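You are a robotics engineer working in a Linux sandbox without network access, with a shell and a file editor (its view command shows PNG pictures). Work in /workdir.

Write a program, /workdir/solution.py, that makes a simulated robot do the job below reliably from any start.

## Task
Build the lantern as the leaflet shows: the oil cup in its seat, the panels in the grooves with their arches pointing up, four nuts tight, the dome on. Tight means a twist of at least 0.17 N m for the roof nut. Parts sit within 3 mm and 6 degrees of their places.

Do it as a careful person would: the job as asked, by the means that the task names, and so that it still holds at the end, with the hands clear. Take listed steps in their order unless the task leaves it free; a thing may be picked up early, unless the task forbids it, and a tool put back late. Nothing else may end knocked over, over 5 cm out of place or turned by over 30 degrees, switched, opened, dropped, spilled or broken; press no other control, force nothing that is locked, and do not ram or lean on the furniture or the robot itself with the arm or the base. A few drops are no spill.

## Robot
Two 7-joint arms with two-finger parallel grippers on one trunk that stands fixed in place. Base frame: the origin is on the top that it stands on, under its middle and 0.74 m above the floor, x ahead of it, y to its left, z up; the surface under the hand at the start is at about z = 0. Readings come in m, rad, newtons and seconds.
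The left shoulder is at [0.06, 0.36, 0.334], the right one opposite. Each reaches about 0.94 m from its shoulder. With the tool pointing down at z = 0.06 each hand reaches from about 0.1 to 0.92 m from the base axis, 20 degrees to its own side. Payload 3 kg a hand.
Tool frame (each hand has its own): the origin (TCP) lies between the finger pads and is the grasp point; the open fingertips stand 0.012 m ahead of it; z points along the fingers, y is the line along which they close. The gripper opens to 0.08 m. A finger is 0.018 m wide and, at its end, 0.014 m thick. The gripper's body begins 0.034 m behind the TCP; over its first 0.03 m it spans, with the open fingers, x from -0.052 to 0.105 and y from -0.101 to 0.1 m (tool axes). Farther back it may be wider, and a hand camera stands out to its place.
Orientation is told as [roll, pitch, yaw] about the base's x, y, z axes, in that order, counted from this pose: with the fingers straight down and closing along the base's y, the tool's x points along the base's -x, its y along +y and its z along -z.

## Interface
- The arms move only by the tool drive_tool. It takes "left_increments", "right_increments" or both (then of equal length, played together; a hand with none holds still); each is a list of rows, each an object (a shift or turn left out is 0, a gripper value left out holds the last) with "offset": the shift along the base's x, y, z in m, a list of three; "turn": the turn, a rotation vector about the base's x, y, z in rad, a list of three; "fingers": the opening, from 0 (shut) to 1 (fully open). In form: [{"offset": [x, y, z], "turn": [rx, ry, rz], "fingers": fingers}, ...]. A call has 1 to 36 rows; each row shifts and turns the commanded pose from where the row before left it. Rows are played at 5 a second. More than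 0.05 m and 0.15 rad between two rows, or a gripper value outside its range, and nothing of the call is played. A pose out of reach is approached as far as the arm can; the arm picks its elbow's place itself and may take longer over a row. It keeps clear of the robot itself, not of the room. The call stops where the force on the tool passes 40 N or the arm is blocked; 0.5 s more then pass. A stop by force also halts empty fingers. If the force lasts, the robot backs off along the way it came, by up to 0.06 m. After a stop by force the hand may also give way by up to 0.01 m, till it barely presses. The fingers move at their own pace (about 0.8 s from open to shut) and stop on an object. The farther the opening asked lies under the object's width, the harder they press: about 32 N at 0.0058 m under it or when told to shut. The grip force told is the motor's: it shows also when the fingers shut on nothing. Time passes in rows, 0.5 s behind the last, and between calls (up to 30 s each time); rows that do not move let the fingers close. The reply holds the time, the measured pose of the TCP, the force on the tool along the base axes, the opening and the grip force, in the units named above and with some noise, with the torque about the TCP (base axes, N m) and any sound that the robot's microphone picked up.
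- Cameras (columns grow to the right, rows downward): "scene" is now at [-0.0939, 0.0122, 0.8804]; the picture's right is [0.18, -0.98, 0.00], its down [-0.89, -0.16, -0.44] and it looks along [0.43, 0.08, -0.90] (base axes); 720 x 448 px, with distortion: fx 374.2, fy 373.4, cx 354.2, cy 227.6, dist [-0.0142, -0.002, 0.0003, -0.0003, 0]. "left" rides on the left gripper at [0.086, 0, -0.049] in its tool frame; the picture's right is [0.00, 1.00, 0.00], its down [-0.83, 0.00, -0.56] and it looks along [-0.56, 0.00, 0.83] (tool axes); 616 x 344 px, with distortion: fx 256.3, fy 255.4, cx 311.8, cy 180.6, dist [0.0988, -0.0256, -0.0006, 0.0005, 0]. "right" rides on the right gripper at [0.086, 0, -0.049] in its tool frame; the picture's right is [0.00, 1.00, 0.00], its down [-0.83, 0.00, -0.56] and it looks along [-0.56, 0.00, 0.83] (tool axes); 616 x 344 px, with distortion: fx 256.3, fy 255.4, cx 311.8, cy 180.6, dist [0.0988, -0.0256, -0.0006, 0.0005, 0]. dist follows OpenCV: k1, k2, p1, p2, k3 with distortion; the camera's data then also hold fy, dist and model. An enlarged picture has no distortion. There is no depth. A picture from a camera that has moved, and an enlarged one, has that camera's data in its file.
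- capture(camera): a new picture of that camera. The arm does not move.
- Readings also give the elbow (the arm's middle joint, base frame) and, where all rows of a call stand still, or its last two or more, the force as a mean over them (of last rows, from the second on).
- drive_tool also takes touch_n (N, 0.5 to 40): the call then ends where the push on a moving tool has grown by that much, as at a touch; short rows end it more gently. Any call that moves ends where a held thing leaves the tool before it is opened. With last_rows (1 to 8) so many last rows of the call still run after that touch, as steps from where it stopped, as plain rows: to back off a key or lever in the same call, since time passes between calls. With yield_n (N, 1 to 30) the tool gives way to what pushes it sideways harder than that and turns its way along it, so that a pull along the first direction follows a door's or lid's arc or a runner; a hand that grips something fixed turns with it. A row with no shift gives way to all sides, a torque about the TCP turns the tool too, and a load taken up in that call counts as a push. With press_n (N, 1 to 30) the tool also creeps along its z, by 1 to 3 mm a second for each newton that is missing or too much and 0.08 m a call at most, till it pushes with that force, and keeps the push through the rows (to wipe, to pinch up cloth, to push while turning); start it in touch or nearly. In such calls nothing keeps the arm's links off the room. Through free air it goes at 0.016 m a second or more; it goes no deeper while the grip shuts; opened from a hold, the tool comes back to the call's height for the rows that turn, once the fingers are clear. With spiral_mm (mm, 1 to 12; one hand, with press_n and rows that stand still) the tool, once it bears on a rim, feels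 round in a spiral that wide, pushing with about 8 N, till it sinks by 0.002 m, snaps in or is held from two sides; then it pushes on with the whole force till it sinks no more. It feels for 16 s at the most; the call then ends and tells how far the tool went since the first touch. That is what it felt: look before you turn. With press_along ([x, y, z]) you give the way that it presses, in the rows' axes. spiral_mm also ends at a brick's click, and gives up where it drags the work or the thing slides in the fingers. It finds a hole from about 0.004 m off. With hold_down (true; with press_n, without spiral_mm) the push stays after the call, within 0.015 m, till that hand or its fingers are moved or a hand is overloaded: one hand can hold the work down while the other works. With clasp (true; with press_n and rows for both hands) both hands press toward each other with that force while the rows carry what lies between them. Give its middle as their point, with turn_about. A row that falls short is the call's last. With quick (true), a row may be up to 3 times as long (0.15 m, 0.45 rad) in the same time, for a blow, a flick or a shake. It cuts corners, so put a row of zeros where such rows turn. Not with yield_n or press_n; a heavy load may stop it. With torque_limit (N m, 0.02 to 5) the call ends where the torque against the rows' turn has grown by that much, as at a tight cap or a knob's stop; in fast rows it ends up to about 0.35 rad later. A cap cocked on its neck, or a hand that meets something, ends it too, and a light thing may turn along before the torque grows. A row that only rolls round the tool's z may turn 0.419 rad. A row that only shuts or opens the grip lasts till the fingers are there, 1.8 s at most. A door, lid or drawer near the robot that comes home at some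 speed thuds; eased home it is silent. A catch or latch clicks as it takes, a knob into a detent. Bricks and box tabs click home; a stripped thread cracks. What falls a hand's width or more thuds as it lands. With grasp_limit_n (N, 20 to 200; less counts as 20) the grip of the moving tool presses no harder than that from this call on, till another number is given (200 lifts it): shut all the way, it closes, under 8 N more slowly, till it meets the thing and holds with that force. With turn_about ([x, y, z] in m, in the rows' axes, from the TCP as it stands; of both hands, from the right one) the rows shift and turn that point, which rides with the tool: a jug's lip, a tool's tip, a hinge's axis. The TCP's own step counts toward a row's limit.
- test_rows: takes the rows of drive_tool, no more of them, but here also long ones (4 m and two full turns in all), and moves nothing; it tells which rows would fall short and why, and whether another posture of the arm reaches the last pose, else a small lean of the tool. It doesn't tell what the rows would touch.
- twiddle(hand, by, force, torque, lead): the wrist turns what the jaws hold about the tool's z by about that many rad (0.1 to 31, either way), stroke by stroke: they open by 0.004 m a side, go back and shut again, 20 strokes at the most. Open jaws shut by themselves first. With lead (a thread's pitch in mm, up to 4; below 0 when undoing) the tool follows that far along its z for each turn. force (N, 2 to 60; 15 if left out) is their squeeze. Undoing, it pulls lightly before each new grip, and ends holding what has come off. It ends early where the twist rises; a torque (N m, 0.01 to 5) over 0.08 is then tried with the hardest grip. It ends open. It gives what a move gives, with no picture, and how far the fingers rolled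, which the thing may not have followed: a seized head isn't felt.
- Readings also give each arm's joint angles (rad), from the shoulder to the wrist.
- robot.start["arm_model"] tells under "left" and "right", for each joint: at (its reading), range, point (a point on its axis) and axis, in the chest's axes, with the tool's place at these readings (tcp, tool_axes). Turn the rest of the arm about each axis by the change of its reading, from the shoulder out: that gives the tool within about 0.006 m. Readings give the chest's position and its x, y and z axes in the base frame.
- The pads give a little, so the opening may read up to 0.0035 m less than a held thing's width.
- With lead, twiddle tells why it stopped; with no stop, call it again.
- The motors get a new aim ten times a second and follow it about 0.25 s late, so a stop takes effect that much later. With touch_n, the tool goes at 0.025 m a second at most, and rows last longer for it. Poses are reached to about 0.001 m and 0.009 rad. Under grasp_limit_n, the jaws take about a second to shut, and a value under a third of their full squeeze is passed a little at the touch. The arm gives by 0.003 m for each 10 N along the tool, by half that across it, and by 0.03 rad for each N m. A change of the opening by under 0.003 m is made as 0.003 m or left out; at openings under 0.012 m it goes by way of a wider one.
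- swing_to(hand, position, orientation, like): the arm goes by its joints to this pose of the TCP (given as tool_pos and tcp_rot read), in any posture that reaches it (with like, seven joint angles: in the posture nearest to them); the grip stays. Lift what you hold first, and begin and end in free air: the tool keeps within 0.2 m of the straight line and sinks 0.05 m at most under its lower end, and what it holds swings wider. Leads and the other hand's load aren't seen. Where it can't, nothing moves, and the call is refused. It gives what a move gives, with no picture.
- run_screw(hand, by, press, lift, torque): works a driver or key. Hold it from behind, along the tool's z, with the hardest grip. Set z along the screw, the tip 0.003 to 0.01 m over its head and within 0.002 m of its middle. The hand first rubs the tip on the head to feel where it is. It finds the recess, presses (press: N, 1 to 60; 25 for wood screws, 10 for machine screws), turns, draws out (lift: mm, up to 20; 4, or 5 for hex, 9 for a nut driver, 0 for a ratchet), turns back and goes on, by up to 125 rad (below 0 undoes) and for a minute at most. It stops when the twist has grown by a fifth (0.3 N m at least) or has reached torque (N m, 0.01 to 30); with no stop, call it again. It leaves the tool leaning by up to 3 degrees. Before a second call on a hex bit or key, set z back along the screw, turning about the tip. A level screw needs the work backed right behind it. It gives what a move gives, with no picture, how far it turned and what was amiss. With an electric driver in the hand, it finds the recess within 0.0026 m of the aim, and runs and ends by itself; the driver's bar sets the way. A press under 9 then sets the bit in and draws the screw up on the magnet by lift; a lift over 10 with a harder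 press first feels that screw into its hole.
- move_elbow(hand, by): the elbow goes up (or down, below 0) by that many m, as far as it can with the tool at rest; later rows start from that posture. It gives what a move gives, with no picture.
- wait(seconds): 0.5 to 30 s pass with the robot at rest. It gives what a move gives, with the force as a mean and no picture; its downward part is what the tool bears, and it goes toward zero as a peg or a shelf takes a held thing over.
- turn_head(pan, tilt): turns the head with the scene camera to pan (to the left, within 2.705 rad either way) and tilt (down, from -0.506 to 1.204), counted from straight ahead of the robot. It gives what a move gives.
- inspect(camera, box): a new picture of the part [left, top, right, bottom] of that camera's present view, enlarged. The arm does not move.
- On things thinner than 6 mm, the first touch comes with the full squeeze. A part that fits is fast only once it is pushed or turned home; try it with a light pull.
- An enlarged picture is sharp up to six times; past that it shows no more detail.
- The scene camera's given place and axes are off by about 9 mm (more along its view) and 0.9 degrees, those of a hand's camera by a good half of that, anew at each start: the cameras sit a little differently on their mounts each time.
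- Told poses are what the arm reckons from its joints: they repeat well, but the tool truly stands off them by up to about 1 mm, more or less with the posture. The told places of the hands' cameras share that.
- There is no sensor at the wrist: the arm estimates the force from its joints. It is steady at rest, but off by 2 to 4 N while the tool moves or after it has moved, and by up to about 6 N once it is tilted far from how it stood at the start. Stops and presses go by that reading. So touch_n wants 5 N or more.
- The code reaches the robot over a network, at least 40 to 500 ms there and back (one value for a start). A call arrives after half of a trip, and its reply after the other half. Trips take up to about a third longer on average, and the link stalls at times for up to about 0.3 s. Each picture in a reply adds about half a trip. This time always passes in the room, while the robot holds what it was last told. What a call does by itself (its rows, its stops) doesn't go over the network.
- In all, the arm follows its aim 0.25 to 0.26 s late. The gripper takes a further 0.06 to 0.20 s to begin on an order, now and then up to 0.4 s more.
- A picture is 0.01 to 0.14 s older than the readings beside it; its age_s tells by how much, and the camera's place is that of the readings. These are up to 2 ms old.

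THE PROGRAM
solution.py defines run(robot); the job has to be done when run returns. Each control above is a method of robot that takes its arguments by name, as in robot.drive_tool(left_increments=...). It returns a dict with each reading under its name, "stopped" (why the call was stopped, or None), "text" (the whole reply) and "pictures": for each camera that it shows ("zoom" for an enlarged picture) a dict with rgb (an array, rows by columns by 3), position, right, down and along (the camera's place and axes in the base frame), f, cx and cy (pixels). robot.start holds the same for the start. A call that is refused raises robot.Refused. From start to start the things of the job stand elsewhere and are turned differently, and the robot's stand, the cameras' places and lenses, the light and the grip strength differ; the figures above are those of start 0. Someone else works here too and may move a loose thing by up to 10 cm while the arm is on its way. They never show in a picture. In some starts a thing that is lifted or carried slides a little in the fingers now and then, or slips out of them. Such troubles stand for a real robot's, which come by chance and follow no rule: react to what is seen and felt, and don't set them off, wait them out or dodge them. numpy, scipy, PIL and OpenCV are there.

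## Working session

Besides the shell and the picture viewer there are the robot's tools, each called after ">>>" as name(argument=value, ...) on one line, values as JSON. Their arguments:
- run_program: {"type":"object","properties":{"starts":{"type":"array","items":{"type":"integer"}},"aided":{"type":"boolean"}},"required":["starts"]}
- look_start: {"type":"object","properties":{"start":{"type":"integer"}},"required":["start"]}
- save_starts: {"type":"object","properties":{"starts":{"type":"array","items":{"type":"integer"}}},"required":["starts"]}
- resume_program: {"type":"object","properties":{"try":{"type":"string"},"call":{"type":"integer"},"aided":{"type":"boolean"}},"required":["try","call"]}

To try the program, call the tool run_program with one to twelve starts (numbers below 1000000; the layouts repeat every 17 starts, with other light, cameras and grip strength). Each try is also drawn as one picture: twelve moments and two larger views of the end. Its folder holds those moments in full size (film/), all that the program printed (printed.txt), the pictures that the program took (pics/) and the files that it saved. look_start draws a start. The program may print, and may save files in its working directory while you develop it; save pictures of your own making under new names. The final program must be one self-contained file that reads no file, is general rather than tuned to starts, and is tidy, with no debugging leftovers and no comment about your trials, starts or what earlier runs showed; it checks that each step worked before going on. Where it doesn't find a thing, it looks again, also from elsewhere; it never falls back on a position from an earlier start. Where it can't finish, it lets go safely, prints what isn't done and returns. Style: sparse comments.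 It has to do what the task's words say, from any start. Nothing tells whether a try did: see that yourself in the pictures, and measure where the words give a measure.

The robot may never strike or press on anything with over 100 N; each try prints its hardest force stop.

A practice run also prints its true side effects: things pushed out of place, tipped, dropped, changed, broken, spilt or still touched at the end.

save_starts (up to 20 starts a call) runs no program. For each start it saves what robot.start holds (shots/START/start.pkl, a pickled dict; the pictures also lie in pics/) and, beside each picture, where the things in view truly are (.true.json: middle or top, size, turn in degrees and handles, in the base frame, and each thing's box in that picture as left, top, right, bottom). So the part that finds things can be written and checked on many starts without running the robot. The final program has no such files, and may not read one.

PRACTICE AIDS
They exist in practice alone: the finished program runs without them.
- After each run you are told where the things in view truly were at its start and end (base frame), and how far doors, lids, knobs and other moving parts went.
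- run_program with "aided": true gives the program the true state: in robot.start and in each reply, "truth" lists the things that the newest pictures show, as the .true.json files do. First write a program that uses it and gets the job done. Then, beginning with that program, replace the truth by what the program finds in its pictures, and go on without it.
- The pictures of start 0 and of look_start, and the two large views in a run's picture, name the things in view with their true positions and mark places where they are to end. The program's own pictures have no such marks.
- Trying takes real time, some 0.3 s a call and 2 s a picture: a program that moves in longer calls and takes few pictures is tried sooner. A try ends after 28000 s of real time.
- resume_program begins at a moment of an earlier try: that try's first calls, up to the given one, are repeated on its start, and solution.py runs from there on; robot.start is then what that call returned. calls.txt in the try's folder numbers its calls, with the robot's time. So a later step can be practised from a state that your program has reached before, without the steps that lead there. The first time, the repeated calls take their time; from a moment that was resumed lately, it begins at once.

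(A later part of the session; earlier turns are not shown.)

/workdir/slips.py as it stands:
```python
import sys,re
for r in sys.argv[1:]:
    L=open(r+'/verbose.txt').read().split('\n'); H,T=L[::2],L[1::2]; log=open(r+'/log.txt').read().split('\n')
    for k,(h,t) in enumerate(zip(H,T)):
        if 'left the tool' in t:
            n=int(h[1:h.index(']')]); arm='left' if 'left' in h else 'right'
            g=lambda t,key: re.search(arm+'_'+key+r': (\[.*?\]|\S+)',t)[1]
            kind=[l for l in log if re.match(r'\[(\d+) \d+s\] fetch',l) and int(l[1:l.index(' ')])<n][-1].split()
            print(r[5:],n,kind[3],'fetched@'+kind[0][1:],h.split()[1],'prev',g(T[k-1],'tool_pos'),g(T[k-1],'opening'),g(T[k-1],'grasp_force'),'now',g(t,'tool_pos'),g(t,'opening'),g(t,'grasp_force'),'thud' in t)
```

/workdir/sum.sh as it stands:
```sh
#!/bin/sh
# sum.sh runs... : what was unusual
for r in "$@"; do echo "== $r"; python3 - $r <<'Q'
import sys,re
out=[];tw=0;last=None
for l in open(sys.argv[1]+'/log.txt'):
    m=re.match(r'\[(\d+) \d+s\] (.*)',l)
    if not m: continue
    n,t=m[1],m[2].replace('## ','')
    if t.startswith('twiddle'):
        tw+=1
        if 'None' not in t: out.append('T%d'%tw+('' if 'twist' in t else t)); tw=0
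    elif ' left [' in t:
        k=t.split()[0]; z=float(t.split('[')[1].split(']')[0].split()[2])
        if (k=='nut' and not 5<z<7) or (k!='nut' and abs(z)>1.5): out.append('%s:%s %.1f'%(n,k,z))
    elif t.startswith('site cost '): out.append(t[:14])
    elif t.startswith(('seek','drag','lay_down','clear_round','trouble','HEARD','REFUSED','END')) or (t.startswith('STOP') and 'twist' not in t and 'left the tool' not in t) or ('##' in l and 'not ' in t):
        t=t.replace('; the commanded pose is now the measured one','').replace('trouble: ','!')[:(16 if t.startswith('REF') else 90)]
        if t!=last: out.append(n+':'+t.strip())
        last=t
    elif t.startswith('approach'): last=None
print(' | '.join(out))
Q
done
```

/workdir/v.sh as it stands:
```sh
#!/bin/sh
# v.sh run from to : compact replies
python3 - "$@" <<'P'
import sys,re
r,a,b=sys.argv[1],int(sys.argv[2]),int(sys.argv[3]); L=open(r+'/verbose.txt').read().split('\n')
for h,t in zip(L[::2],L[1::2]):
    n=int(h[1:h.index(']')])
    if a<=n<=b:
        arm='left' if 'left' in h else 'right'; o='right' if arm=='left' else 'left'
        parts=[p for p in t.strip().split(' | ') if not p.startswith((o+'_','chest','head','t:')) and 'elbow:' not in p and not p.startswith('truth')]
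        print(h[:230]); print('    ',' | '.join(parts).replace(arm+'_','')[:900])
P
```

>>> run_program(starts=[5,1,3,4], aided=true)

```text
start 5: the program ran to its end; ended at 538 s after 386 calls; force stops 0; side effects: none; picture: runs/032_start5/film.png
truly, at the start (base frame, m): lantern base middle [0.376, -0.107, 0.009], turned 178.0 degrees; oil cup middle [0.197, -0.096, 0.013], turned -85.0 degrees; lantern roof middle [0.548, -0.047, 0.009], turned -95.0 degrees; grooved post middle [0.242, 0.28, 0.064], turned -119.0 degrees; pierced panel middle [0.471, 0.125, 0.052], turned -74.0 degrees; grooved post middle [0.216, 0.234, 0.064], turned -119.0 degrees; pierced panel middle [0.509, 0.136, 0.052], turned -74.0 degrees; grooved post middle [0.191, 0.189, 0.064], turned -119.0 degrees; pierced panel middle [0.547, 0.147, 0.052], turned -74.0 degrees; grooved post middle [0.166, 0.143, 0.064], turned -119.0 degrees; pierced panel middle [0.586, 0.159, 0.052], turned -74.0 degrees; lantern dome middle [0.305, -0.319, 0.039], turned 112.0 degrees; roof nut middle [0.254, -0.408, 0.012], turned -40.0 degrees; roof nut middle [0.456, -0.311, 0.012], turned 172.0 degrees; roof nut middle [0.248, -0.173, 0.012], turned -165.0 degrees; roof nut middle [0.3, -0.204, 0.012], turned 79.0 degrees
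truly, at the end (base frame, m): lantern base middle [0.376, -0.107, 0.009], turned 178.0 degrees; oil cup middle [0.377, -0.106, 0.026], turned -102.0 degrees; lantern roof middle [0.548, -0.047, 0.009], turned -95.0 degrees; grooved post middle [0.337, -0.065, 0.06], turned -92.0 degrees; pierced panel middle [0.418, -0.108, 0.059], turned -92.0 degrees; grooved post middle [0.419, -0.067, 0.06], turned 179.0 degrees; pierced panel middle [0.378, -0.066, 0.059], turned 178.0 degrees; grooved post middle [0.416, -0.149, 0.06], turned 88.0 degrees; pierced panel middle [0.374, -0.148, 0.059], turned 178.0 degrees; grooved post middle [0.334, -0.147, 0.06], turned -2.0 degrees; pierced panel middle [0.336, -0.106, 0.059], turned -92.0 degrees; lantern dome middle [0.3, -0.323, 0.039], turned 112.0 degrees; roof nut middle [0.322, 0.102, 0.017], turned 60.0 degrees; roof nut middle [0.222, 0.015, 0.017], turned -62.0 degrees; roof nut middle [0.462, 0.341, 0.017], turned 30.0 degrees; roof nut middle [0.561, 0.361, 0.017], turned 54.0 degrees
[384] not finished: too many troubles in one step
[386] not done: a panel is not in its place
[386] not done: a roof is not in its place
[386] not done: a nut is not in its place
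[386] not done: a nut is not in its place
[386] not done: a nut is not in its place
[386] not done: a nut is not in its place
[386] not done: a dome is not in its place

start 1: the program ran to its end; ended at 847 s after 360 calls; force stops 0; side effects: none; picture: runs/032_start1/film.png
truly, at the start (base frame, m): lantern base middle [0.611, 0.323, 0.009], turned -41.0 degrees; oil cup middle [0.39, 0.227, 0.013], turned 31.0 degrees; lantern roof middle [0.424, 0.047, 0.009], turned -91.0 degrees; pierced panel middle [0.325, 0.388, 0.052], turned -58.0 degrees; pierced panel middle [0.359, 0.409, 0.052], turned -58.0 degrees; pierced panel middle [0.393, 0.43, 0.052], turned -58.0 degrees; pierced panel middle [0.427, 0.451, 0.052], turned -58.0 degrees; lantern dome middle [0.5, 0.173, 0.039], turned -172.0 degrees; roof nut middle [0.46, -0.103, 0.012], turned -175.0 degrees; roof nut middle [0.274, 0.168, 0.012], turned 99.0 degrees; roof nut middle [0.22, 0.192, 0.012], turned 13.0 degrees; roof nut middle [0.087, 0.101, 0.012], turned -175.0 degrees; panel rack middle [0.374, 0.419, 0.011], turned -58.0 degrees; post rack middle [0.22, 0.526, 0.008], turned -80.0 degrees; lantern leaflet middle [0.622, -0.238, 0.133], turned -92.0 degrees
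truly, at the end (base frame, m): lantern base middle [0.611, 0.323, 0.009], turned -41.0 degrees; oil cup middle [0.39, 0.227, 0.013], turned 31.0 degrees; lantern roof middle [0.301, -0.041, 0.009], turned 150.0 degrees; grooved post middle [0.207, 0.602, 0.064], turned -80.0 degrees; pierced panel middle [0.325, 0.388, 0.052], turned -58.0 degrees; grooved post middle [0.216, 0.551, 0.064], turned -80.0 degrees; pierced panel middle [0.359, 0.409, 0.052], turned -58.0 degrees; grooved post middle [0.224, 0.5, 0.064], turned -80.0 degrees; pierced panel middle [0.393, 0.43, 0.052], turned -58.0 degrees; grooved post middle [0.233, 0.449, 0.064], turned -80.0 degrees; pierced panel middle [0.427, 0.451, 0.052], turned -58.0 degrees; lantern dome middle [0.5, 0.173, 0.039], turned -172.0 degrees; roof nut middle [0.46, -0.103, 0.012], turned -175.0 degrees; roof nut middle [0.401, 0.01, 0.011], turned -34.0 degrees; roof nut middle [0.36, -0.179, 0.017], turned 90.0 degrees; roof nut middle [0.339, 0.1, 0.012], turned -60.0 degrees
[359] not finished: too many troubles in one step
[360] not done: a cup is not in its place
[360] not done: a post is not in its place
[360] not done: a post is not in its place
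[360] not done: a post is not in its place
[360] not done: a post is not in its place
[360] not done: a panel is not in its place
[360] not done: a panel is not in its place
[360] not done: a panel is not in its place
[360] not done: a panel is not in its place
[360] not done: a roof is not in its place
[360] not done: a nut is not in its place
[360] not done: a nut is not in its place
[360] not done: a nut is not in its place
[360] not done: a nut is not in its place
[360] not done: a dome is not in its place

start 3: the program ran to its end; ended at 1732 s after 845 calls; force stops 4, the hardest at 54 N; side effects: none; picture: runs/032_start3/film.png
truly, at the start (base frame, m): lantern base middle [0.314, 0.006, 0.009], turned 80.0 degrees; oil cup middle [0.253, -0.341, 0.013], turned 7.0 degrees; lantern roof middle [0.534, -0.056, 0.009], turned -90.0 degrees; grooved post middle [0.231, 0.311, 0.064], turned -112.0 degrees; pierced panel middle [0.302, 0.27, 0.052], turned -91.0 degrees; grooved post middle [0.211, 0.262, 0.064], turned -112.0 degrees; pierced panel middle [0.342, 0.27, 0.052], turned -91.0 degrees; grooved post middle [0.192, 0.214, 0.064], turned -112.0 degrees; pierced panel middle [0.382, 0.269, 0.052], turned -91.0 degrees; grooved post middle [0.172, 0.166, 0.064], turned -112.0 degrees; pierced panel middle [0.422, 0.269, 0.052], turned -91.0 degrees; lantern dome middle [0.439, -0.507, 0.039], turned 62.0 degrees; roof nut middle [0.472, -0.418, 0.012], turned -160.0 degrees; roof nut middle [0.271, -0.201, 0.012], turned 26.0 degrees; roof nut middle [0.397, -0.161, 0.012], turned 119.0 degrees; roof nut middle [0.358, -0.229, 0.012], turned 151.0 degrees
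truly, at the end (base frame, m): lantern base middle [0.333, -0.079, 0.009], turned 62.0 degrees; oil cup middle [0.333, -0.079, 0.026], turned -51.0 degrees; lantern roof middle [0.333, -0.079, 0.114], turned -28.0 degrees; grooved post middle [0.316, -0.023, 0.06], turned -118.0 degrees; pierced panel middle [0.352, -0.042, 0.059], turned -29.0 degrees; grooved post middle [0.388, -0.062, 0.06], turned 148.0 degrees; pierced panel middle [0.369, -0.099, 0.059], turned -118.0 degrees; grooved post middle [0.278, -0.095, 0.06], turned -30.0 degrees; pierced panel middle [0.297, -0.06, 0.059], turned -118.0 degrees; grooved post middle [0.349, -0.134, 0.06], turned 60.0 degrees; pierced panel middle [0.314, -0.115, 0.059], turned 151.0 degrees; lantern dome middle [0.439, -0.507, 0.039], turned 62.0 degrees; roof nut middle [0.388, -0.062, 0.125], turned 41.0 degrees; roof nut middle [0.349, -0.134, 0.125], turned -138.0 degrees; roof nut middle [0.278, -0.095, 0.126], turned 98.0 degrees; roof nut middle [0.312, 0.103, 0.011], turned -67.0 degrees
[842] not finished: too many troubles in one step
[844] not done: a nut is not in its place
[844] not done: a dome is not in its place

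start 4: the program ran to its end; ended at 1369 s after 652 calls; force stops 0; side effects: none; picture: runs/032_start4/film.png
truly, at the start (base frame, m): lantern base middle [0.302, 0.08, 0.009], turned -31.0 degrees; oil cup middle [0.405, -0.207, 0.013], turned 143.0 degrees; lantern roof middle [0.333, -0.1, 0.009], turned -173.0 degrees; grooved post middle [0.264, 0.371, 0.064], turned -114.0 degrees; pierced panel middle [0.466, 0.288, 0.052], turned -104.0 degrees; grooved post middle [0.243, 0.323, 0.064], turned -114.0 degrees; pierced panel middle [0.505, 0.279, 0.052], turned -104.0 degrees; grooved post middle [0.223, 0.275, 0.064], turned -114.0 degrees; pierced panel middle [0.544, 0.269, 0.052], turned -104.0 degrees; grooved post middle [0.202, 0.228, 0.064], turned -114.0 degrees; pierced panel middle [0.583, 0.26, 0.052], turned -104.0 degrees; lantern dome middle [0.533, 0.002, 0.039], turned -57.0 degrees; roof nut middle [0.322, -0.227, 0.012], turned 19.0 degrees; roof nut middle [0.402, -0.391, 0.012], turned -52.0 degrees; roof nut middle [0.232, -0.091, 0.012], turned 19.0 degrees; roof nut middle [0.179, 0.044, 0.012], turned -130.0 degrees
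truly, at the end (base frame, m): lantern base middle [0.297, 0.077, 0.009], turned -27.0 degrees; lantern roof middle [0.297, 0.078, 0.114], turned 153.0 degrees; grooved post middle [0.28, 0.132, 0.06], turned -118.0 degrees; pierced panel middle [0.316, 0.114, 0.059], turned 154.0 degrees; grooved post middle [0.242, 0.06, 0.06], turned -31.0 degrees; pierced panel middle [0.334, 0.059, 0.059], turned 62.0 degrees; grooved post middle [0.315, 0.023, 0.06], turned 61.0 degrees; pierced panel middle [0.261, 0.096, 0.059], turned 62.0 degrees; grooved post middle [0.353, 0.095, 0.06], turned 151.0 degrees; pierced panel middle [0.278, 0.041, 0.059], turned 153.0 degrees; lantern dome middle [0.297, 0.077, 0.155], turned -115.0 degrees; roof nut middle [0.241, 0.06, 0.126], turned 171.0 degrees; roof nut middle [0.28, 0.132, 0.126], turned -36.0 degrees; roof nut middle [0.353, 0.095, 0.125], turned -115.0 degrees; roof nut middle [0.315, 0.023, 0.126], turned -29.0 degrees
```

```bash
cd /workdir; ./sum.sh runs/032_* | cut -c1-2600; cut -c1-250 /tmp/kin1.txt | grep -v "^[0-9]* OK" ; grep -c OK /tmp/kin1.txt
```

```text
== runs/032_start1
site cost inf | 50:!stopped in row 2 (left hand): the held thing left the tool | 52:seek roof | site cost inf | 80:!stopped in row 4 (left hand): the held thing left the tool | 82:seek roof | site cost inf | 101:lay_down nut | 145:!the nut is not where it was | 146:seek nut | 176:!stopped in row 2 (right hand): the held thing left the tool | 178:seek nut | 201:!the nut is not where it was | 202:seek nut | 225:!the nut is not where it was | 226:seek nut | 250:!the nut is not where it was | 251:seek nut | 276:!the nut is not where it was | 277:seek nut | 300:!the nut is not where it was | 301:seek nut | 324:!the nut is not where it was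 | 325:seek nut | 359:!the nut cannot be made out in the fingers | 359:not finished: too many troubles in one step | 360:not done: a cup is not in its place | 360:not done: a post is not in its place | 360:not done: a panel is not in its place | 360:not done: a roof is not in its place | 360:not done: a nut is not in its place | 360:not done: a dome is not in its place | 360:END cpu 268.817908674
== runs/032_start3
site cost 2.29 | 42:lay_down nut | 79:REFUSED swing_to | 93:!the nut stands off the place that was planned for | 108:!stopped in row 2 (left hand): the held thing left the tool | 110:seek nut | 194:post 11.0 | 239:!the right hand fell short of its goal | 423:nut 4.9 | T5 | T5 | T8 | 562:!the nut is not where it was | 563:seek nut | 584:!the nut is not where it was | 585:seek nut | 625:STOP drive_tool stopped in row 3 (left hand): it sank and bears again, or is held from two | 625:nut 3.3 | 631:STOP twiddle the jaws are shut, and hold nothing | T1twiddle the jaws are shut, and hold nothing | T1twiddle the jaws are shut, and hold nothing | T1twiddle the jaws are shut, and hold nothing | T1twiddle the jaws are shut, and hold nothing | T1twiddle the jaws are shut, and hold nothing | T1twiddle the jaws are shut, and hold nothing | T1twiddle the jaws are shut, and hold nothing | T1twiddle the jaws are shut, and hold nothing | T1twiddle the jaws are shut, and hold nothing | T1twiddle the jaws are shut, and hold nothing | T1twiddle the jaws are shut, and hold nothing | T1twiddle the jaws are shut, and hold nothing | T1twiddle the jaws are shut, and hold nothing | T1twiddle the jaws are shut, and hold nothing | T1twiddle the jaws are shut, and hold nothing | T1twiddle the jaws are shut, and hold nothing | T1twiddle the jaws are shut, and hold nothing | T1twiddle the jaws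 are shut, and hold nothing | T1twiddle the jaws are shut, and hold nothing | T1twiddle the jaws are shut, and hold nothing | T1twiddle the jaws are shut, and hold nothing | T1twiddle the jaws are shut, and hold nothing | T1twiddle the jaws are shut, and hold nothing | T1twiddle the jaws are shut, and hold nothing | T1twiddle the jaws are shut, and hold nothing | T1twiddle the jaws are shut, and hold nothing | T1twiddle the jaws are shut, and hold nothing | T1twiddle the jaws are shut, and hold nothing | T1twiddle the jaws are shut, and hold nothing | T1twiddle the jaws are shut, and hold nothing | 722:!the nut is not seen in its place | 723:seek nut | 814:HEARD drive_tool thud | 814:!stopped in row 2 (left hand): the held thing left the tool | 816:seek nut | 834:lay_down nut | 836:STOP swing_to stopped (left hand): the force on the tool passed its limit at 40 N (the rea | 836:!stopped (left hand): the force on the tool passed its limit at 40 N (the readings are fro | 837:lay_down nut | 838:STOP swing_to stopped (left hand): the force on the tool passed its limit at 40 N (the rea | 838:!stopped (left hand): the force on the tool passed its limit at 40 N (the readings are fro | 839:lay_down nut | 8
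== runs/032_start4
site cost 2.28 | 28:lay_down nut | 91:lay_down nut | 137:lay_down nut | T6 | T5 | T7 | 599:STOP drive_tool stopped in row 3 (right hand): it sank and bears again, or is held from tw | T5 | 652:END cpu 69.79353099
== runs/032_start5
site cost 2.35 | 43:lay_down nut | 86:lay_down nut | 264:post -3.1 | 367:!the panel is not seen in its place | 368:seek panel | 384:lay_down panel | 384:clear_round panel | 384:!no hand can bring the panel to its place | 384:lay_down panel | 384:clear_round panel | 384:!no hand can bring the panel to its place | 384:lay_down panel | 384:clear_round panel | 384:!no hand can bring the panel to its place | 384:lay_down panel | 384:clear_round panel | 384:!no hand can bring the panel to its place | 384:lay_down panel | 384:clear_round panel | 384:!no hand can bring the panel to its place | 384:lay_down panel | 384:clear_round panel | 384:!no hand can bring the panel to its place | 384:lay_down panel | 384:clear_round panel | 384:!no hand can bring the panel to its place | 384:not finished: too many troubles in one step | 386:not done: a panel is not in its place | 386:not done: a roof is not in its place | 386:not done: a nut is not in its place | 386:not done: a dome is not in its place | 386:END cpu 68.675043227
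13
```

```bash
cd /workdir; cat > lg.sh <<'EOF'
#!/bin/sh
# lg.sh run from to : log lines
awk -v a=$2 -v b=$3 '{n=substr($1,2)+0} n>=a&&n<=b' $1/log.txt | sed 's/np.float64//g; s/array//g; s/ cpu [0-9.]*//; s/  */ /g; s/^\[\([0-9]*\) [0-9]*s\]/\1/' | cut -c1-${4:-150}
EOF
chmod +x lg.sh; ./lg.sh runs/032_start5 360 384 | head -50; cat show.py
```

```text
363 ## panel left [ 0.7 -0.8 -0. ] [1.5 0.3 0.7]
363 release left panel base 
367 fit v367 base 0.60 mv [-0.2 0.2 0. ] [ 0. 0. -0.] err [-1.8 1.1 0. ] 0.1 tilt 0.0/0
367 fit v367 panel 0.85 mv [ 0.4 -0. 5.2] [0. 0. 0.] err [-2. 1.1 4.7] 0.3 tilt 0.0/0
367 fit v367 panel 0.91 mv [ 0.2 -0. -0. ] [ 0. 0.2 -0.2] err [-2. 1.1 -0.5] 0.0 tilt 0.2/0
367 ## trouble: the panel is not seen in its place
367 recover panel
368 seek panel
384 candidates (([ 0.33, -0.1 , 0.04]), [380, 382, 384])
384 merit 0.61 [ 333. -104. 58.] tilt 0 err [-2.5 1.5 -1.2] 0.2 tilt 0.1/0
384 merit 0.59 [ 333. -100. 58.] tilt 177 err [-2.9 5.5 -0.9] 1.1 tilt 177.2/0
384 merit 0.61 [ 334. -100. 59.] tilt 178 err [-2.4 5.7 -0.1] 0.5 tilt 178.0/0
384 merit 0.65 [ 332. -100. 58.] tilt 178 err [-4. 6.2 -1.3] 0.2 tilt 177.8/0
384 merit 0.61 [ 334. -104. 59.] tilt 177 err [-2.3 2.3 0.4] 1.9 tilt 177.3/0
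384 merit 0.60 [ 334. -104. 59.] tilt 177 err [-2.3 2.3 0.5] 2.0 tilt 177.3/0
384 merit 0.68 [ 326. -104. 60.] tilt 168 err [-10.4 2.1 1. ] 0.2 tilt 168.3/0
384 merit 0.62 [ 334. -104. 60.] tilt 177 err [-2.3 2.4 0.5] 1.7 tilt 177.1/0
384 merit 0.55 [ 328. -101. 58.] tilt 173 err [-7.8 4.8 -1.1] 0.7 tilt 172.7/0
384 choose ('panel', inf)
384 make_room panel
384 lay_down panel 
384 choose ('panel', 5.3)
384 lay_down panel 
384 choose ('panel', inf)
384 clear_round panel
384 ## trouble: no hand can bring the panel to its place
384 recover panel
384 choose ('panel', inf)
384 make_room panel
384 lay_down panel 
384 choose ('panel', 5.3)
384 lay_down panel 
384 choose ('panel', inf)
384 clear_round panel
384 ## trouble: no hand can bring the panel to its place
384 recover panel
384 choose ('panel', inf)
384 make_room panel
384 lay_down panel 
384 choose ('panel', 5.3)
384 lay_down panel 
384 choose ('panel', inf)
384 clear_round panel
384 ## trouble: no hand can bring the panel to its place
384 recover panel
384 choose ('panel', inf)
384 make_room panel
384 lay_down panel 
384 choose ('panel', 5.3)
384 lay_down panel 
import sys,pickle,cv2,numpy as np
run=sys.argv[1]; ids=[int(a) for a in sys.argv[3:]]; cols=int(sys.argv[2]); f=open(run+'/views.pkl','rb'); ims={}; k=3/cols if cols<3 else 1
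C=[(255,0,0),(0,255,0),(0,255,255),(255,0,255)]; n={}
while 1:
    try: e=pickle.load(f)
    except Exception: break
    if e.get('id') in ids:
        im=cv2.imdecode(e['pic']['rgb'],1); im=cv2.resize((255*(im/255)**.85).astype(np.uint8),None,fx=k,fy=k,interpolation=cv2.INTER_CUBIC); cv2.putText(im,str(e['id']),(3,14),0,.5,(255,255,0)); ims[e['id']]=im; n[e['id']]=0
    if e.get('fit') in ims:
        for u in e['dots']: cv2.circle(ims[e['fit']],tuple(((u+.5)*k*16-8).astype(int)),11,C[n[e['fit']]%4],-1,cv2.LINE_AA,4)
        n[e['fit']]+=1
L=[ims[i] for i in ids if i in ims]; L+=[L[0]*0]*(-len(L)%cols)
cv2.imwrite('v/a.png',np.vstack([np.hstack(L[i:i+cols]) for i in range(0,len(L),cols)])[...,::-1])
```

```bash
cd /workdir; python3 show.py runs/032_start5 2 367 380 382 384; grep -h -A1 "^\[[0-9]* [0-9]*s\]   fit v[0-9]* base" runs/032_start[345]/log.txt | grep -v "base\|\*\|^--" | grep "mv \[ *-\?0\.[0-4]\? \+-\?0\.[0-4]\? \+" | awk '{printf "%s %s ", $5,$6; s=$0; sub(/.*mv \[/,"",s); sub(/\].*/,"",s); split(s,a," "); printf "%s; ", a[3]}'
```

```text
cup 0.76 -2.; post 0.84 -0.4; post 0.85 0.2; post 0.67 0.4; post 0.73 -0.1; post 0.82 -0.; panel 0.90 0.6; post 0.64 0.; panel 0.83 1.1; post 0.66 -0.; panel 0.94 -6.6; post 0.69 0.; panel 0.84 0.5; roof 0.81 -0.3; nut 0.59 1.1; nut 0.73 1.; nut 0.63 -0.6; nut 0.17 -7.8; cup 0.72 -0.1; post 0.76 -0.5; post 0.82 -0.7; post 0.81 -1.3; post 0.83 -0.3; post 0.87 0.; panel 0.87 -1.; post 0.86 -0.; panel 0.91 2.6; post 0.64 -0.; panel 0.90 2.7; post 0.67 0.; panel 0.94 0.7; roof 0.72 0.5; nut 0.67 -0.2; nut 0.57 -0.1; nut 0.52 -1.3; nut 0.47 1.; dome 0.59 -0.3; cup 0.68 -1.9; post 0.80 -0.7; post 0.81 -0.1; post 0.65 -0.5; post 0.70 -1.; post 0.58 0.; panel 0.80 -1.1; post 0.65 0.; panel 0.87 1.1; post 0.86 0.; panel 0.85 1.6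; panel 0.85 5.2; 
```

View /workdir/v/a.png

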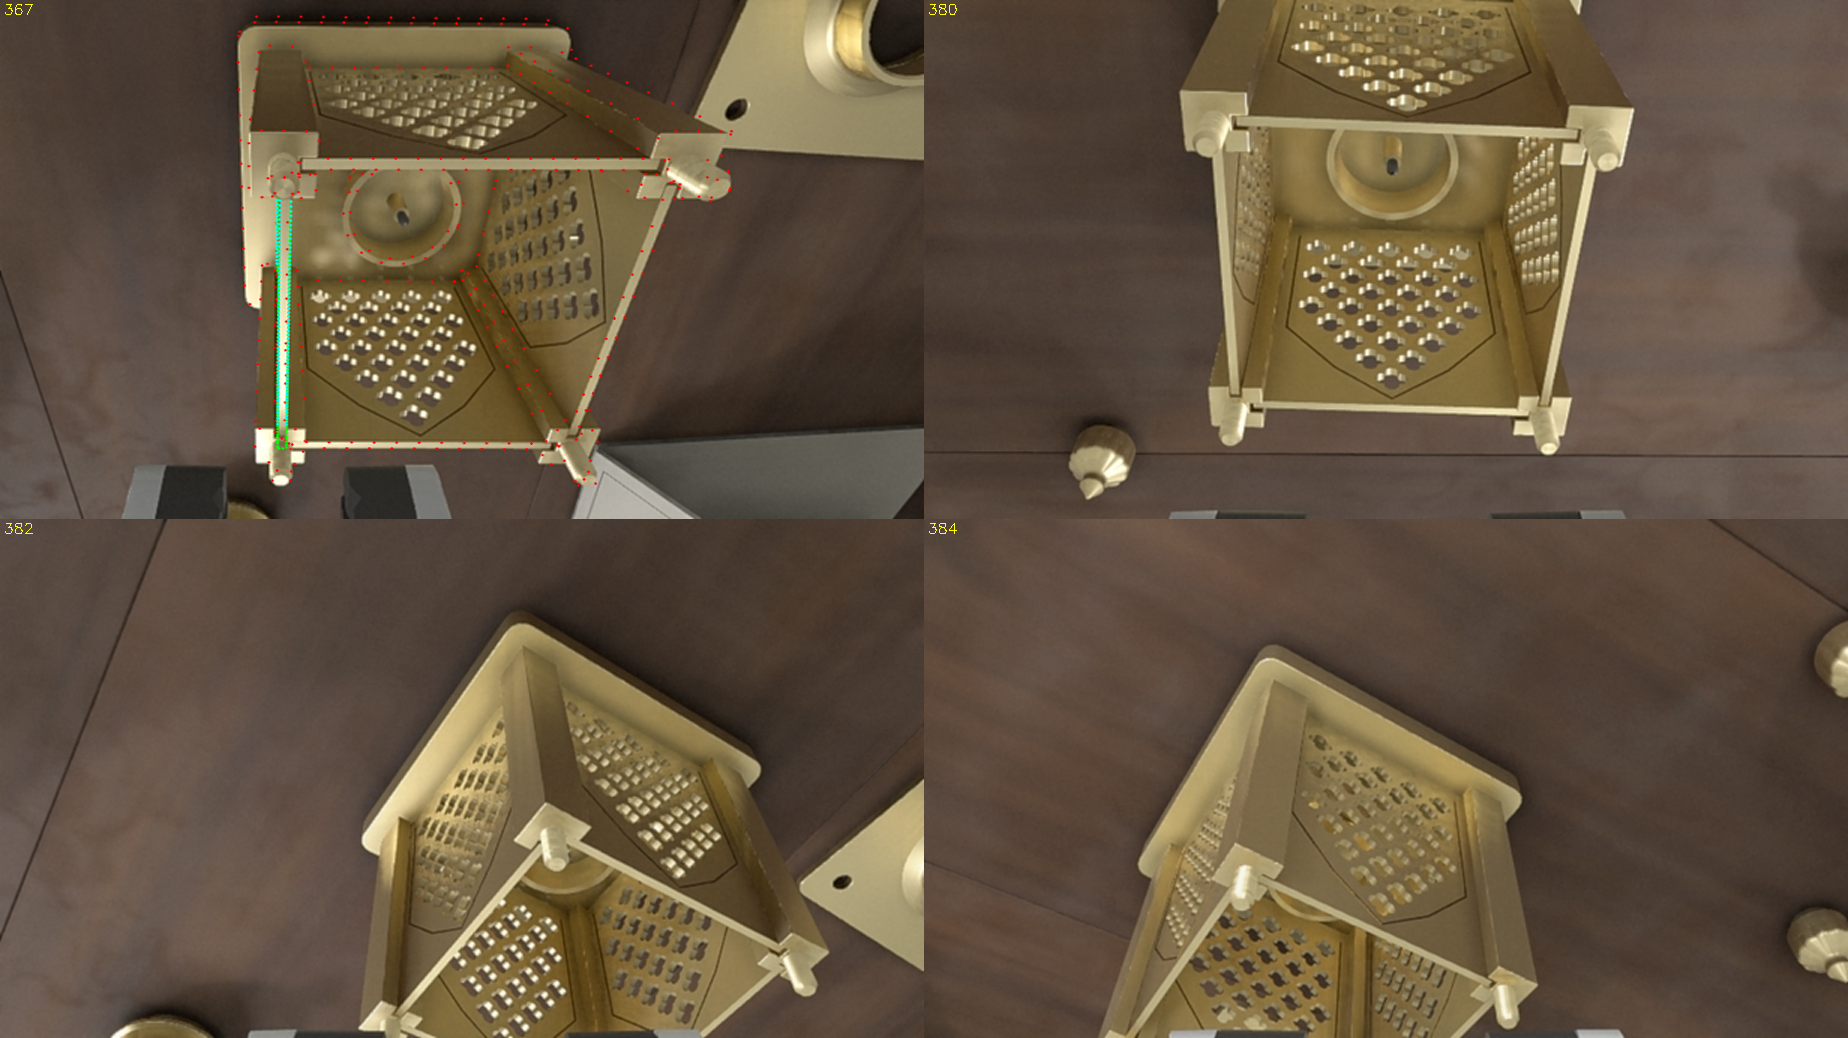

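```bash
cd /workdir; ./lg.sh runs/032_start1 38 260 | grep -v "choose ('p\|recover\|make_room\|stand_up\|release\|  candidates" | awk '/merit/{m++; if(m>3) next} /candidates/{m=0} {print}' | head -100
```

```text
40 fit v40 roof 0.85 mv [1.4 0.2 0. ] [ 0. 0. -0.1] err [-2.2 -0.1 0. ] -0.0 tilt 0.0/0
42 fit v42 roof 0.65 mv [0.2 0.3 0. ] [ 0. 0. -0.] err [-1.9 0.2 0. ] -0.0 tilt 0.0/0
42 take roof 
48 set_down left roof 
50 STOP drive_tool stopped in row 2 (left hand): the held thing left the tool; the commanded pose is now the measured one
50 ## trouble: stopped in row 2 (left hand): the held thing left the tool; the commanded pose is now the measured one
52 seek roof
71 candidates (([ 0.3 , -0.04, 0.01]), [66, 68, 71])
71 merit 0.75 [299. -42. 8.] tilt 0 err [-1.7 -0.8 -1.2] 0.1 tilt 0.3/0
71 merit 0.76 [299. -42. 8.] tilt 0 err [-1.7 -0.8 -1.2] 0.1 tilt 0.2/0
71 merit 0.75 [299. -42. 8.] tilt 0 err [-1.7 -0.9 -1.2] 0.1 tilt 0.2/0
71 ## site cost inf
71 ## site [-0.29 -0.38 -0. ] 4.758641056383389 0.055677361562296135 2
71 ## site [-0.35 -0.34 -0. ] 4.080817731187065 0.2962752130595659 3
71 ## site [-0.39 -0.28 -0. ] inf 0.47536972266994065 4
71 ## site [-0.25 -0.44 -0. ] 4.778154351640925 0.02674749148428332 3
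71 ## site [-0.35 -0.42 -0. ] 4.0840044233856805 0.15637050914117592 2
71 choose ('roof', 1.04, 'left', ([ 1.03, 0.22, 0.01, 2.51, -0. , 0.42, -0.53]), 'pinch 0 tilt 0')
71 approach roof 
73 fit v73 roof 0.76 mv [-0.4 1.6 0. ] [0. 0. 0.] err [-2.1 0.7 0. ] 0.1 tilt 0.0/0
75 fit v75 roof 0.70 mv [0. 0. 0.] [0. 0. 0.1] err [-2. 0.7 0. ] 0.2 tilt 0.0/0
75 take roof 
80 STOP drive_tool stopped in row 4 (left hand): the held thing left the tool; the commanded pose is now the measured one
80 ## trouble: stopped in row 4 (left hand): the held thing left the tool; the commanded pose is now the measured one
82 seek roof
101 candidates (([ 0.3 , -0.04, 0.01]), [96, 98, 101])
101 merit 0.76 [299. -42. 8.] tilt 0 err [-1.6 -1.4 -1.4] 0.0 tilt 0.2/0
101 merit 0.76 [299. -42. 8.] tilt 0 err [-1.6 -1.3 -1.4] -0.0 tilt 0.2/0
101 merit 0.76 [299. -42. 8.] tilt 0 err [-1.6 -1.4 -1.3] 0.0 tilt 0.2/0
101 ## site cost inf
101 ## site [-0.35 -0.66 -0. ] inf 0.5170059604006253 3
101 ## site [-0.27 -0.08 -0. ] inf 1.3403915293459063 2
101 ## site [-0.39 -0.24 -0. ] inf 0.7194195276022715 4
101 prepare roof
101 choose ('roof', 0.46, 'left', ([ 1.04, 0.22, -0. , 2.51, 0. , 0.42, 0.25]), 'pinch 0 tilt 0')
101 prepare nut
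101 choose ('nut', 5.3)
101 lay_down nut 
101 choose ('nut', 4.78, 'right', ([0.63, 0.42, 0.73, 2.4 , 0.4 , 0.64, 0.9 ]), 'pinch 1 tilt 31')
101 approach nut 
106 fit v106 nut 0.50 mv [ 2.7 -3. 0. ] [-0. 0. -1.5] err [-0.3 -0.9 0.3] 0.0 tilt 93.0/93
108 fit v108 nut 0.44 mv [-0.1 0.1 0. ] [-0. -0. 0.2] err [-0.4 -0.8 0.3] 0.0 tilt 93.0/93
108 take nut 
114 set_down right nut 
117 fit v117 nut* 0.39 mv [-0.6 0.5 -0.4] [-0. -0. 0.] err [ 0.2 0.1 -0.6] 0.0 tilt 93.0/92
117 fit v117 nut* 0.45 mv [-1.1 1.4 2.8] [ 1.6 0.9 -0. ] err [-0.3 1.1 -2. ] 0.0 tilt 94.8/92
117 fit v117 nut* 0.38 mv [-4.6 6.8 3.7] [8.5 4.9 0. ] err [ -4. 6.8 -11.3] 0.0 tilt 102.9/92
122 fit v122 nut 0.51 mv [ 0.1 -0.2 0. ] [0. 0. 0.4] err [ 0.4 -0.2 0.3] 0.0 tilt 93.0/93
122 prepare nut
122 choose ('nut', 4.09, 'right', ([ 0.8 , 0.65, 0.41, 1.87, 0.24, 1. , -2.33]), 'pinch 1 tilt 31')
122 approach nut 
124 fit v124 nut 0.50 mv [ 1.9 -1.4 0. ] [-0. 0. 0.2] err [-0.4 0.1 0.3] 0.0 tilt 93.0/93
126 fit v126 nut 0.47 mv [0.9 0. 0. ] [ 0. -0. 0.4] err [0.6 0.3 0.3] 0.0 tilt 93.0/93
126 take nut 
132 set_down right nut 
135 fit v135 nut* 0.50 mv [ 0. -0.2 0.2] [ 0. -0. 0.] err [-0.4 -0.2 0.5] 0.0 tilt 15.9/16
135 fit v135 nut* 0.52 mv [ 0. -0.3 2.9] [-0.5 -0. 0. ] err [-0.4 -0.2 -0.9] 0.0 tilt 15.4/16
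135 fit v135 nut* 0.29 mv [-0.1 0.8 7.8] [ 1.6 -0. -0. ] err [-0.5 0.4 -4.1] 0.0 tilt 17.4/16
140 fit v140 nut 0.47 mv [-0.1 1.8 0. ] [0. 0. 0.] err [-0.6 0.4 -0.3] 0.0 tilt 0.0/0
140 prepare nut
140 choose ('nut', 4.67, 'left', ([ 1.2 , 0.55, -0.23, 2.07, -1.45, 0.64, -0.74]), 'pinch 1 tilt 49')
140 approach nut 
145 fit v145 nut 0.26 mv [10.1 -3.2 0. ] [ 0. -0. -0.4] err [ 5.9 -3.6 0.3] 0.0 tilt 93.0/93
145 ## trouble: the nut is not where it was
146 seek nut
165 candidates (([ 0.46, -0.11, 0.01]), [160, 163, 165])
165 merit 0.62 [ 465. -103. 19.] tilt 8 err [ 4.9 -0.2 6.9] 0.0 tilt 8.3/93
165 merit 0.57 [ 467. -102. 17.] tilt 7 err [6.7 1.3 5.4] 0.0 tilt 6.6/93
165 merit 0.58 [ 466. -102. 18.] tilt 7 err [6.2 0.8 5.5] 0.0 tilt 7.1/93
165 prepare nut
165 choose ('nut', 1.2, 'left', ([ 1.1 , 0.54, -0.23, 2.07, -0.23, 0.41, 1.18]), 'pinch 0 tilt 15')
165 prepare nut
165 choose ('nut', 4.48, 'right', ([ 0.53, 0.97, 0.93, 1.65, -0.88, 1.55, -3.11]), 'pinch 1 tilt 31')
165 approach nut 
168 fit v168 nut 0.54 mv [2.2 0.8 0. ] [ 0. 0. -0.1] err [-1.2 1. 0.3] 0.0 tilt 93.0/93
170 fit v170 nut 0.50 mv [0.4 0.6 0. ] [-0. 0. 0.5] err [-0.9 1.5 0.3] 0.0 tilt 93.0/93
170 take nut 
176 STOP drive_tool stopped in row 2 (right hand): the held thing left the tool; the commanded pose is now the measured one
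176 ## trouble: stopped in row 2 (right hand): the held thing left the tool; the commanded pose is now the measured one
178 seek nut
198 candidates (([0.25, 0.19, 0.01]), [193, 195, 198])
198 merit 0.59 [245. 192. 18.] tilt 10 err [-4.4 2.7 6.4] 0.0 tilt 10.4/90
198 merit 0.60 [245. 192. 18.] tilt 12 err [-4.3 2.7 6.1] 0.0 tilt 11.7/90
198 merit 0.57 [244. 191. 19.] tilt 8 err [-5.2 2.2 6.5] 0.0 tilt 7.8/90
198 prepare nut
198 choose ('nut', inf)
198 choose ('nut', 1.34, 'right', ([ 0.8 , 0.53, 0.44, 2.08, -0.36, 0.61, -1.16]), 'pinch 0 tilt 1')
198 approach nut 
201 fit v201 nut 0.24 mv [-0.8 2.9 0. ] [0. 0. 0.] err [-5. 5.7 6.3] 0.0 tilt 13.0/90
201 ## trouble: the nut is not where it was
202 seek nut
222 candidates (([0.24, 0.19, 0.01]), [217, 219, 222])
222 merit 0.58 [243. 191. 19.] tilt 17 err [-5.5 2. 6.5] 0.0 tilt 16.7/90
222 merit 0.58 [243. 191. 18.] tilt 19 err [-5.6 2. 6.4] 0.0 tilt 18.7/90
222 merit 0.57 [243. 191. 18.] tilt 20 err [-5.5 2. 6.4] 0.0 tilt 20.0/90
222 prepare nut
222 choose ('nut', inf)
222 choose ('nut', 1.34, 'right', ([ 0.76, 0.53, 0.47, 2.11, -0.4 , 0.55, -0.42]), 'pinch 0 tilt 3')
222 approach nut 
225 fit v225 nut 0.21 mv [ 0.7 -0.4 0. ] [0. 0. 0.] err [-4.9 2.1 7. ] 0.0 tilt 14.5/90
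```

```bash
cd /workdir; python3 show.py runs/032_start1 3 145 160 163 165 193 195; python3 slips.py runs/032_start1 | head; ./v.sh runs/032_start1 46 50 | cut -c1-330;  ./v.sh runs/032_start1 78 80 | cut -c1-330
```

```text
[46] drive_tool {'left_increments': '2 rows sum [0. 0. 4.] [0. 0. 0.] []'} 
     tool_pos: [0.4216, 0.0472, 0.0224] | tcp_rot: [-0.002, -0.002, -0.803] | contact_force: [-1.1, 0.5, -5.5] | wrist_torque: [-0.1, -0.2, -0.12] | opening: 0.0538 | grasp_force: 23.4 | joint angles: [0.691, 0.461, 0.017, 2.429, -0.021, 0.25, -0.077] | left joints allow a turn about the tool's z of: [4.363, -2.967]
[47] drive_tool {'left_increments': '4 rows sum [ 0.  0. 16.] [0. 0. 0.] []'} 
     tool_pos: [0.4218, 0.0473, 0.0397] | tcp_rot: [-0.002, -0.002, -0.803] | contact_force: [0.1, 0.3, -7.3] | wrist_torque: [-0.07, -0.09, 0.05] | opening: 0.0538 | grasp_force: 23.8 | joint angles: [0.688, 0.41, 0.021, 2.443, -0.021, 0.288, -0.077] | left joints allow a turn about the tool's z of: [4.363, -2.967]
[48] drive_tool {'left_increments': '2 rows sum [ 0.  0. 60.] [0. 0. 0.] []'} 
     tool_pos: [0.4213, 0.0477, 0.0995] | tcp_rot: [-0.002, -0.002, -0.803] | contact_force: [-0.6, 0.7, -7.4] | wrist_torque: [-0.06, -0.15, 0.16] | opening: 0.0538 | grasp_force: 24.2 | joint angles: [0.677, 0.239, 0.033, 2.475, -0.012, 0.426, -0.082] | left joints allow a turn about the tool's z of: [4.363, -2.967]
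[49] swing_to {'hand': 'left', 'position': [0.3, -0.04, 0.099], 'orientation': [0.0, 0.0, -2.88], 'like': [1.009, 0.218, 0.019, 2.51, -0.01, 0.414, -1.843]} 
     tool_pos: [0.3004, -0.0396, 0.0993] | tcp_rot: [-0.002, 0.0, -2.875] | contact_force: [0.8, 0.0, -6.0] | wrist_torque: [-0.08, 0.02, -0.04] | opening: 0.0534 | grasp_force: 23.6 | joint angles: [0.942, 0.218, 0.08, 2.51, -0.042, 0.417, -1.815]
[50] drive_tool {'left_increments': '2 rows sum [  0.09  -0.27 -50.  ] [-0.11 -0.03 -0.27] []'} 
     tool_pos: [0.3, -0.0399, 0.0491] | tcp_rot: [0.005, 0.0, -2.888] | contact_force: [-0.7, 1.4, -2.9] | wrist_torque: [-0.24, -0.04, 0.06] | opening: 0.0382 | grasp_force: 0.1 | joint angles: [0.944, 0.363, 0.07, 2.491, -0.084, 0.284, -1.798] | left joints allow a turn about the tool's z of: [2.618, -4.712] | stopped in row 2
[78] drive_tool {'left_increments': '1 rows sum [0 0 0] [0. 0. 0.] [0.0]'} 
     tool_pos: [0.2989, -0.04, 0.0198] | tcp_rot: [0.0, -0.009, -1.564] | contact_force: [-3.9, 3.0, 7.9] | mean force: [-1.13, 0.2, 0.05] | wrist_torque: [-0.15, -0.04, 0.06] | opening: 0.0538 | grasp_force: 24.2 | joint angles: [0.977, 0.45, 0.042, 2.47, -0.061, 0.215, -0.49] | left joints allow a turn about the tool's z of: [
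[79] drive_tool {'left_increments': '2 rows sum [0. 0. 4.] [0. 0. 0.] []'} 
     tool_pos: [0.2996, -0.0404, 0.0228] | tcp_rot: [-0.002, -0.009, -1.564] | contact_force: [-0.6, 1.5, -5.9] | wrist_torque: [-0.28, -0.13, 0.14] | opening: 0.0538 | grasp_force: 24.1 | joint angles: [0.974, 0.442, 0.045, 2.47, -0.058, 0.223, -0.492] | left joints allow a turn about the tool's z of: [3.84, -3.316]
[80] drive_tool {'left_increments': '4 rows sum [ 0.  0. 16.] [0. 0. 0.] []'} 
     tool_pos: [0.2992, -0.0405, 0.0389] | tcp_rot: [-0.003, -0.005, -1.564] | contact_force: [-0.5, 1.0, -2.6] | wrist_torque: [-0.13, -0.08, 0.01] | opening: 0.0082 | grasp_force: 0.0 | joint angles: [0.969, 0.394, 0.051, 2.482, -0.056, 0.265, -0.494] | left joints allow a turn about the tool's z of: [3.84, -3.316] | stopped iTraceback (most recent call last):
  File "/workdir/slips.py", line 8, in <module>
    kind=[l for l in log if re.match(r'\[(\d+) \d+s\] fetch',l) and int(l[1:l.index(' ')])<n][-1].split()
         ~~~~~~~~~~~~~~~~~~~~~~~~~~~~~~~~~~~~~~~~~~~~~~~~~~~~~~~~~~~~~~~~~~~~~~~~~~~~~~~~~~~~^^^^
IndexError: list index out of range
```

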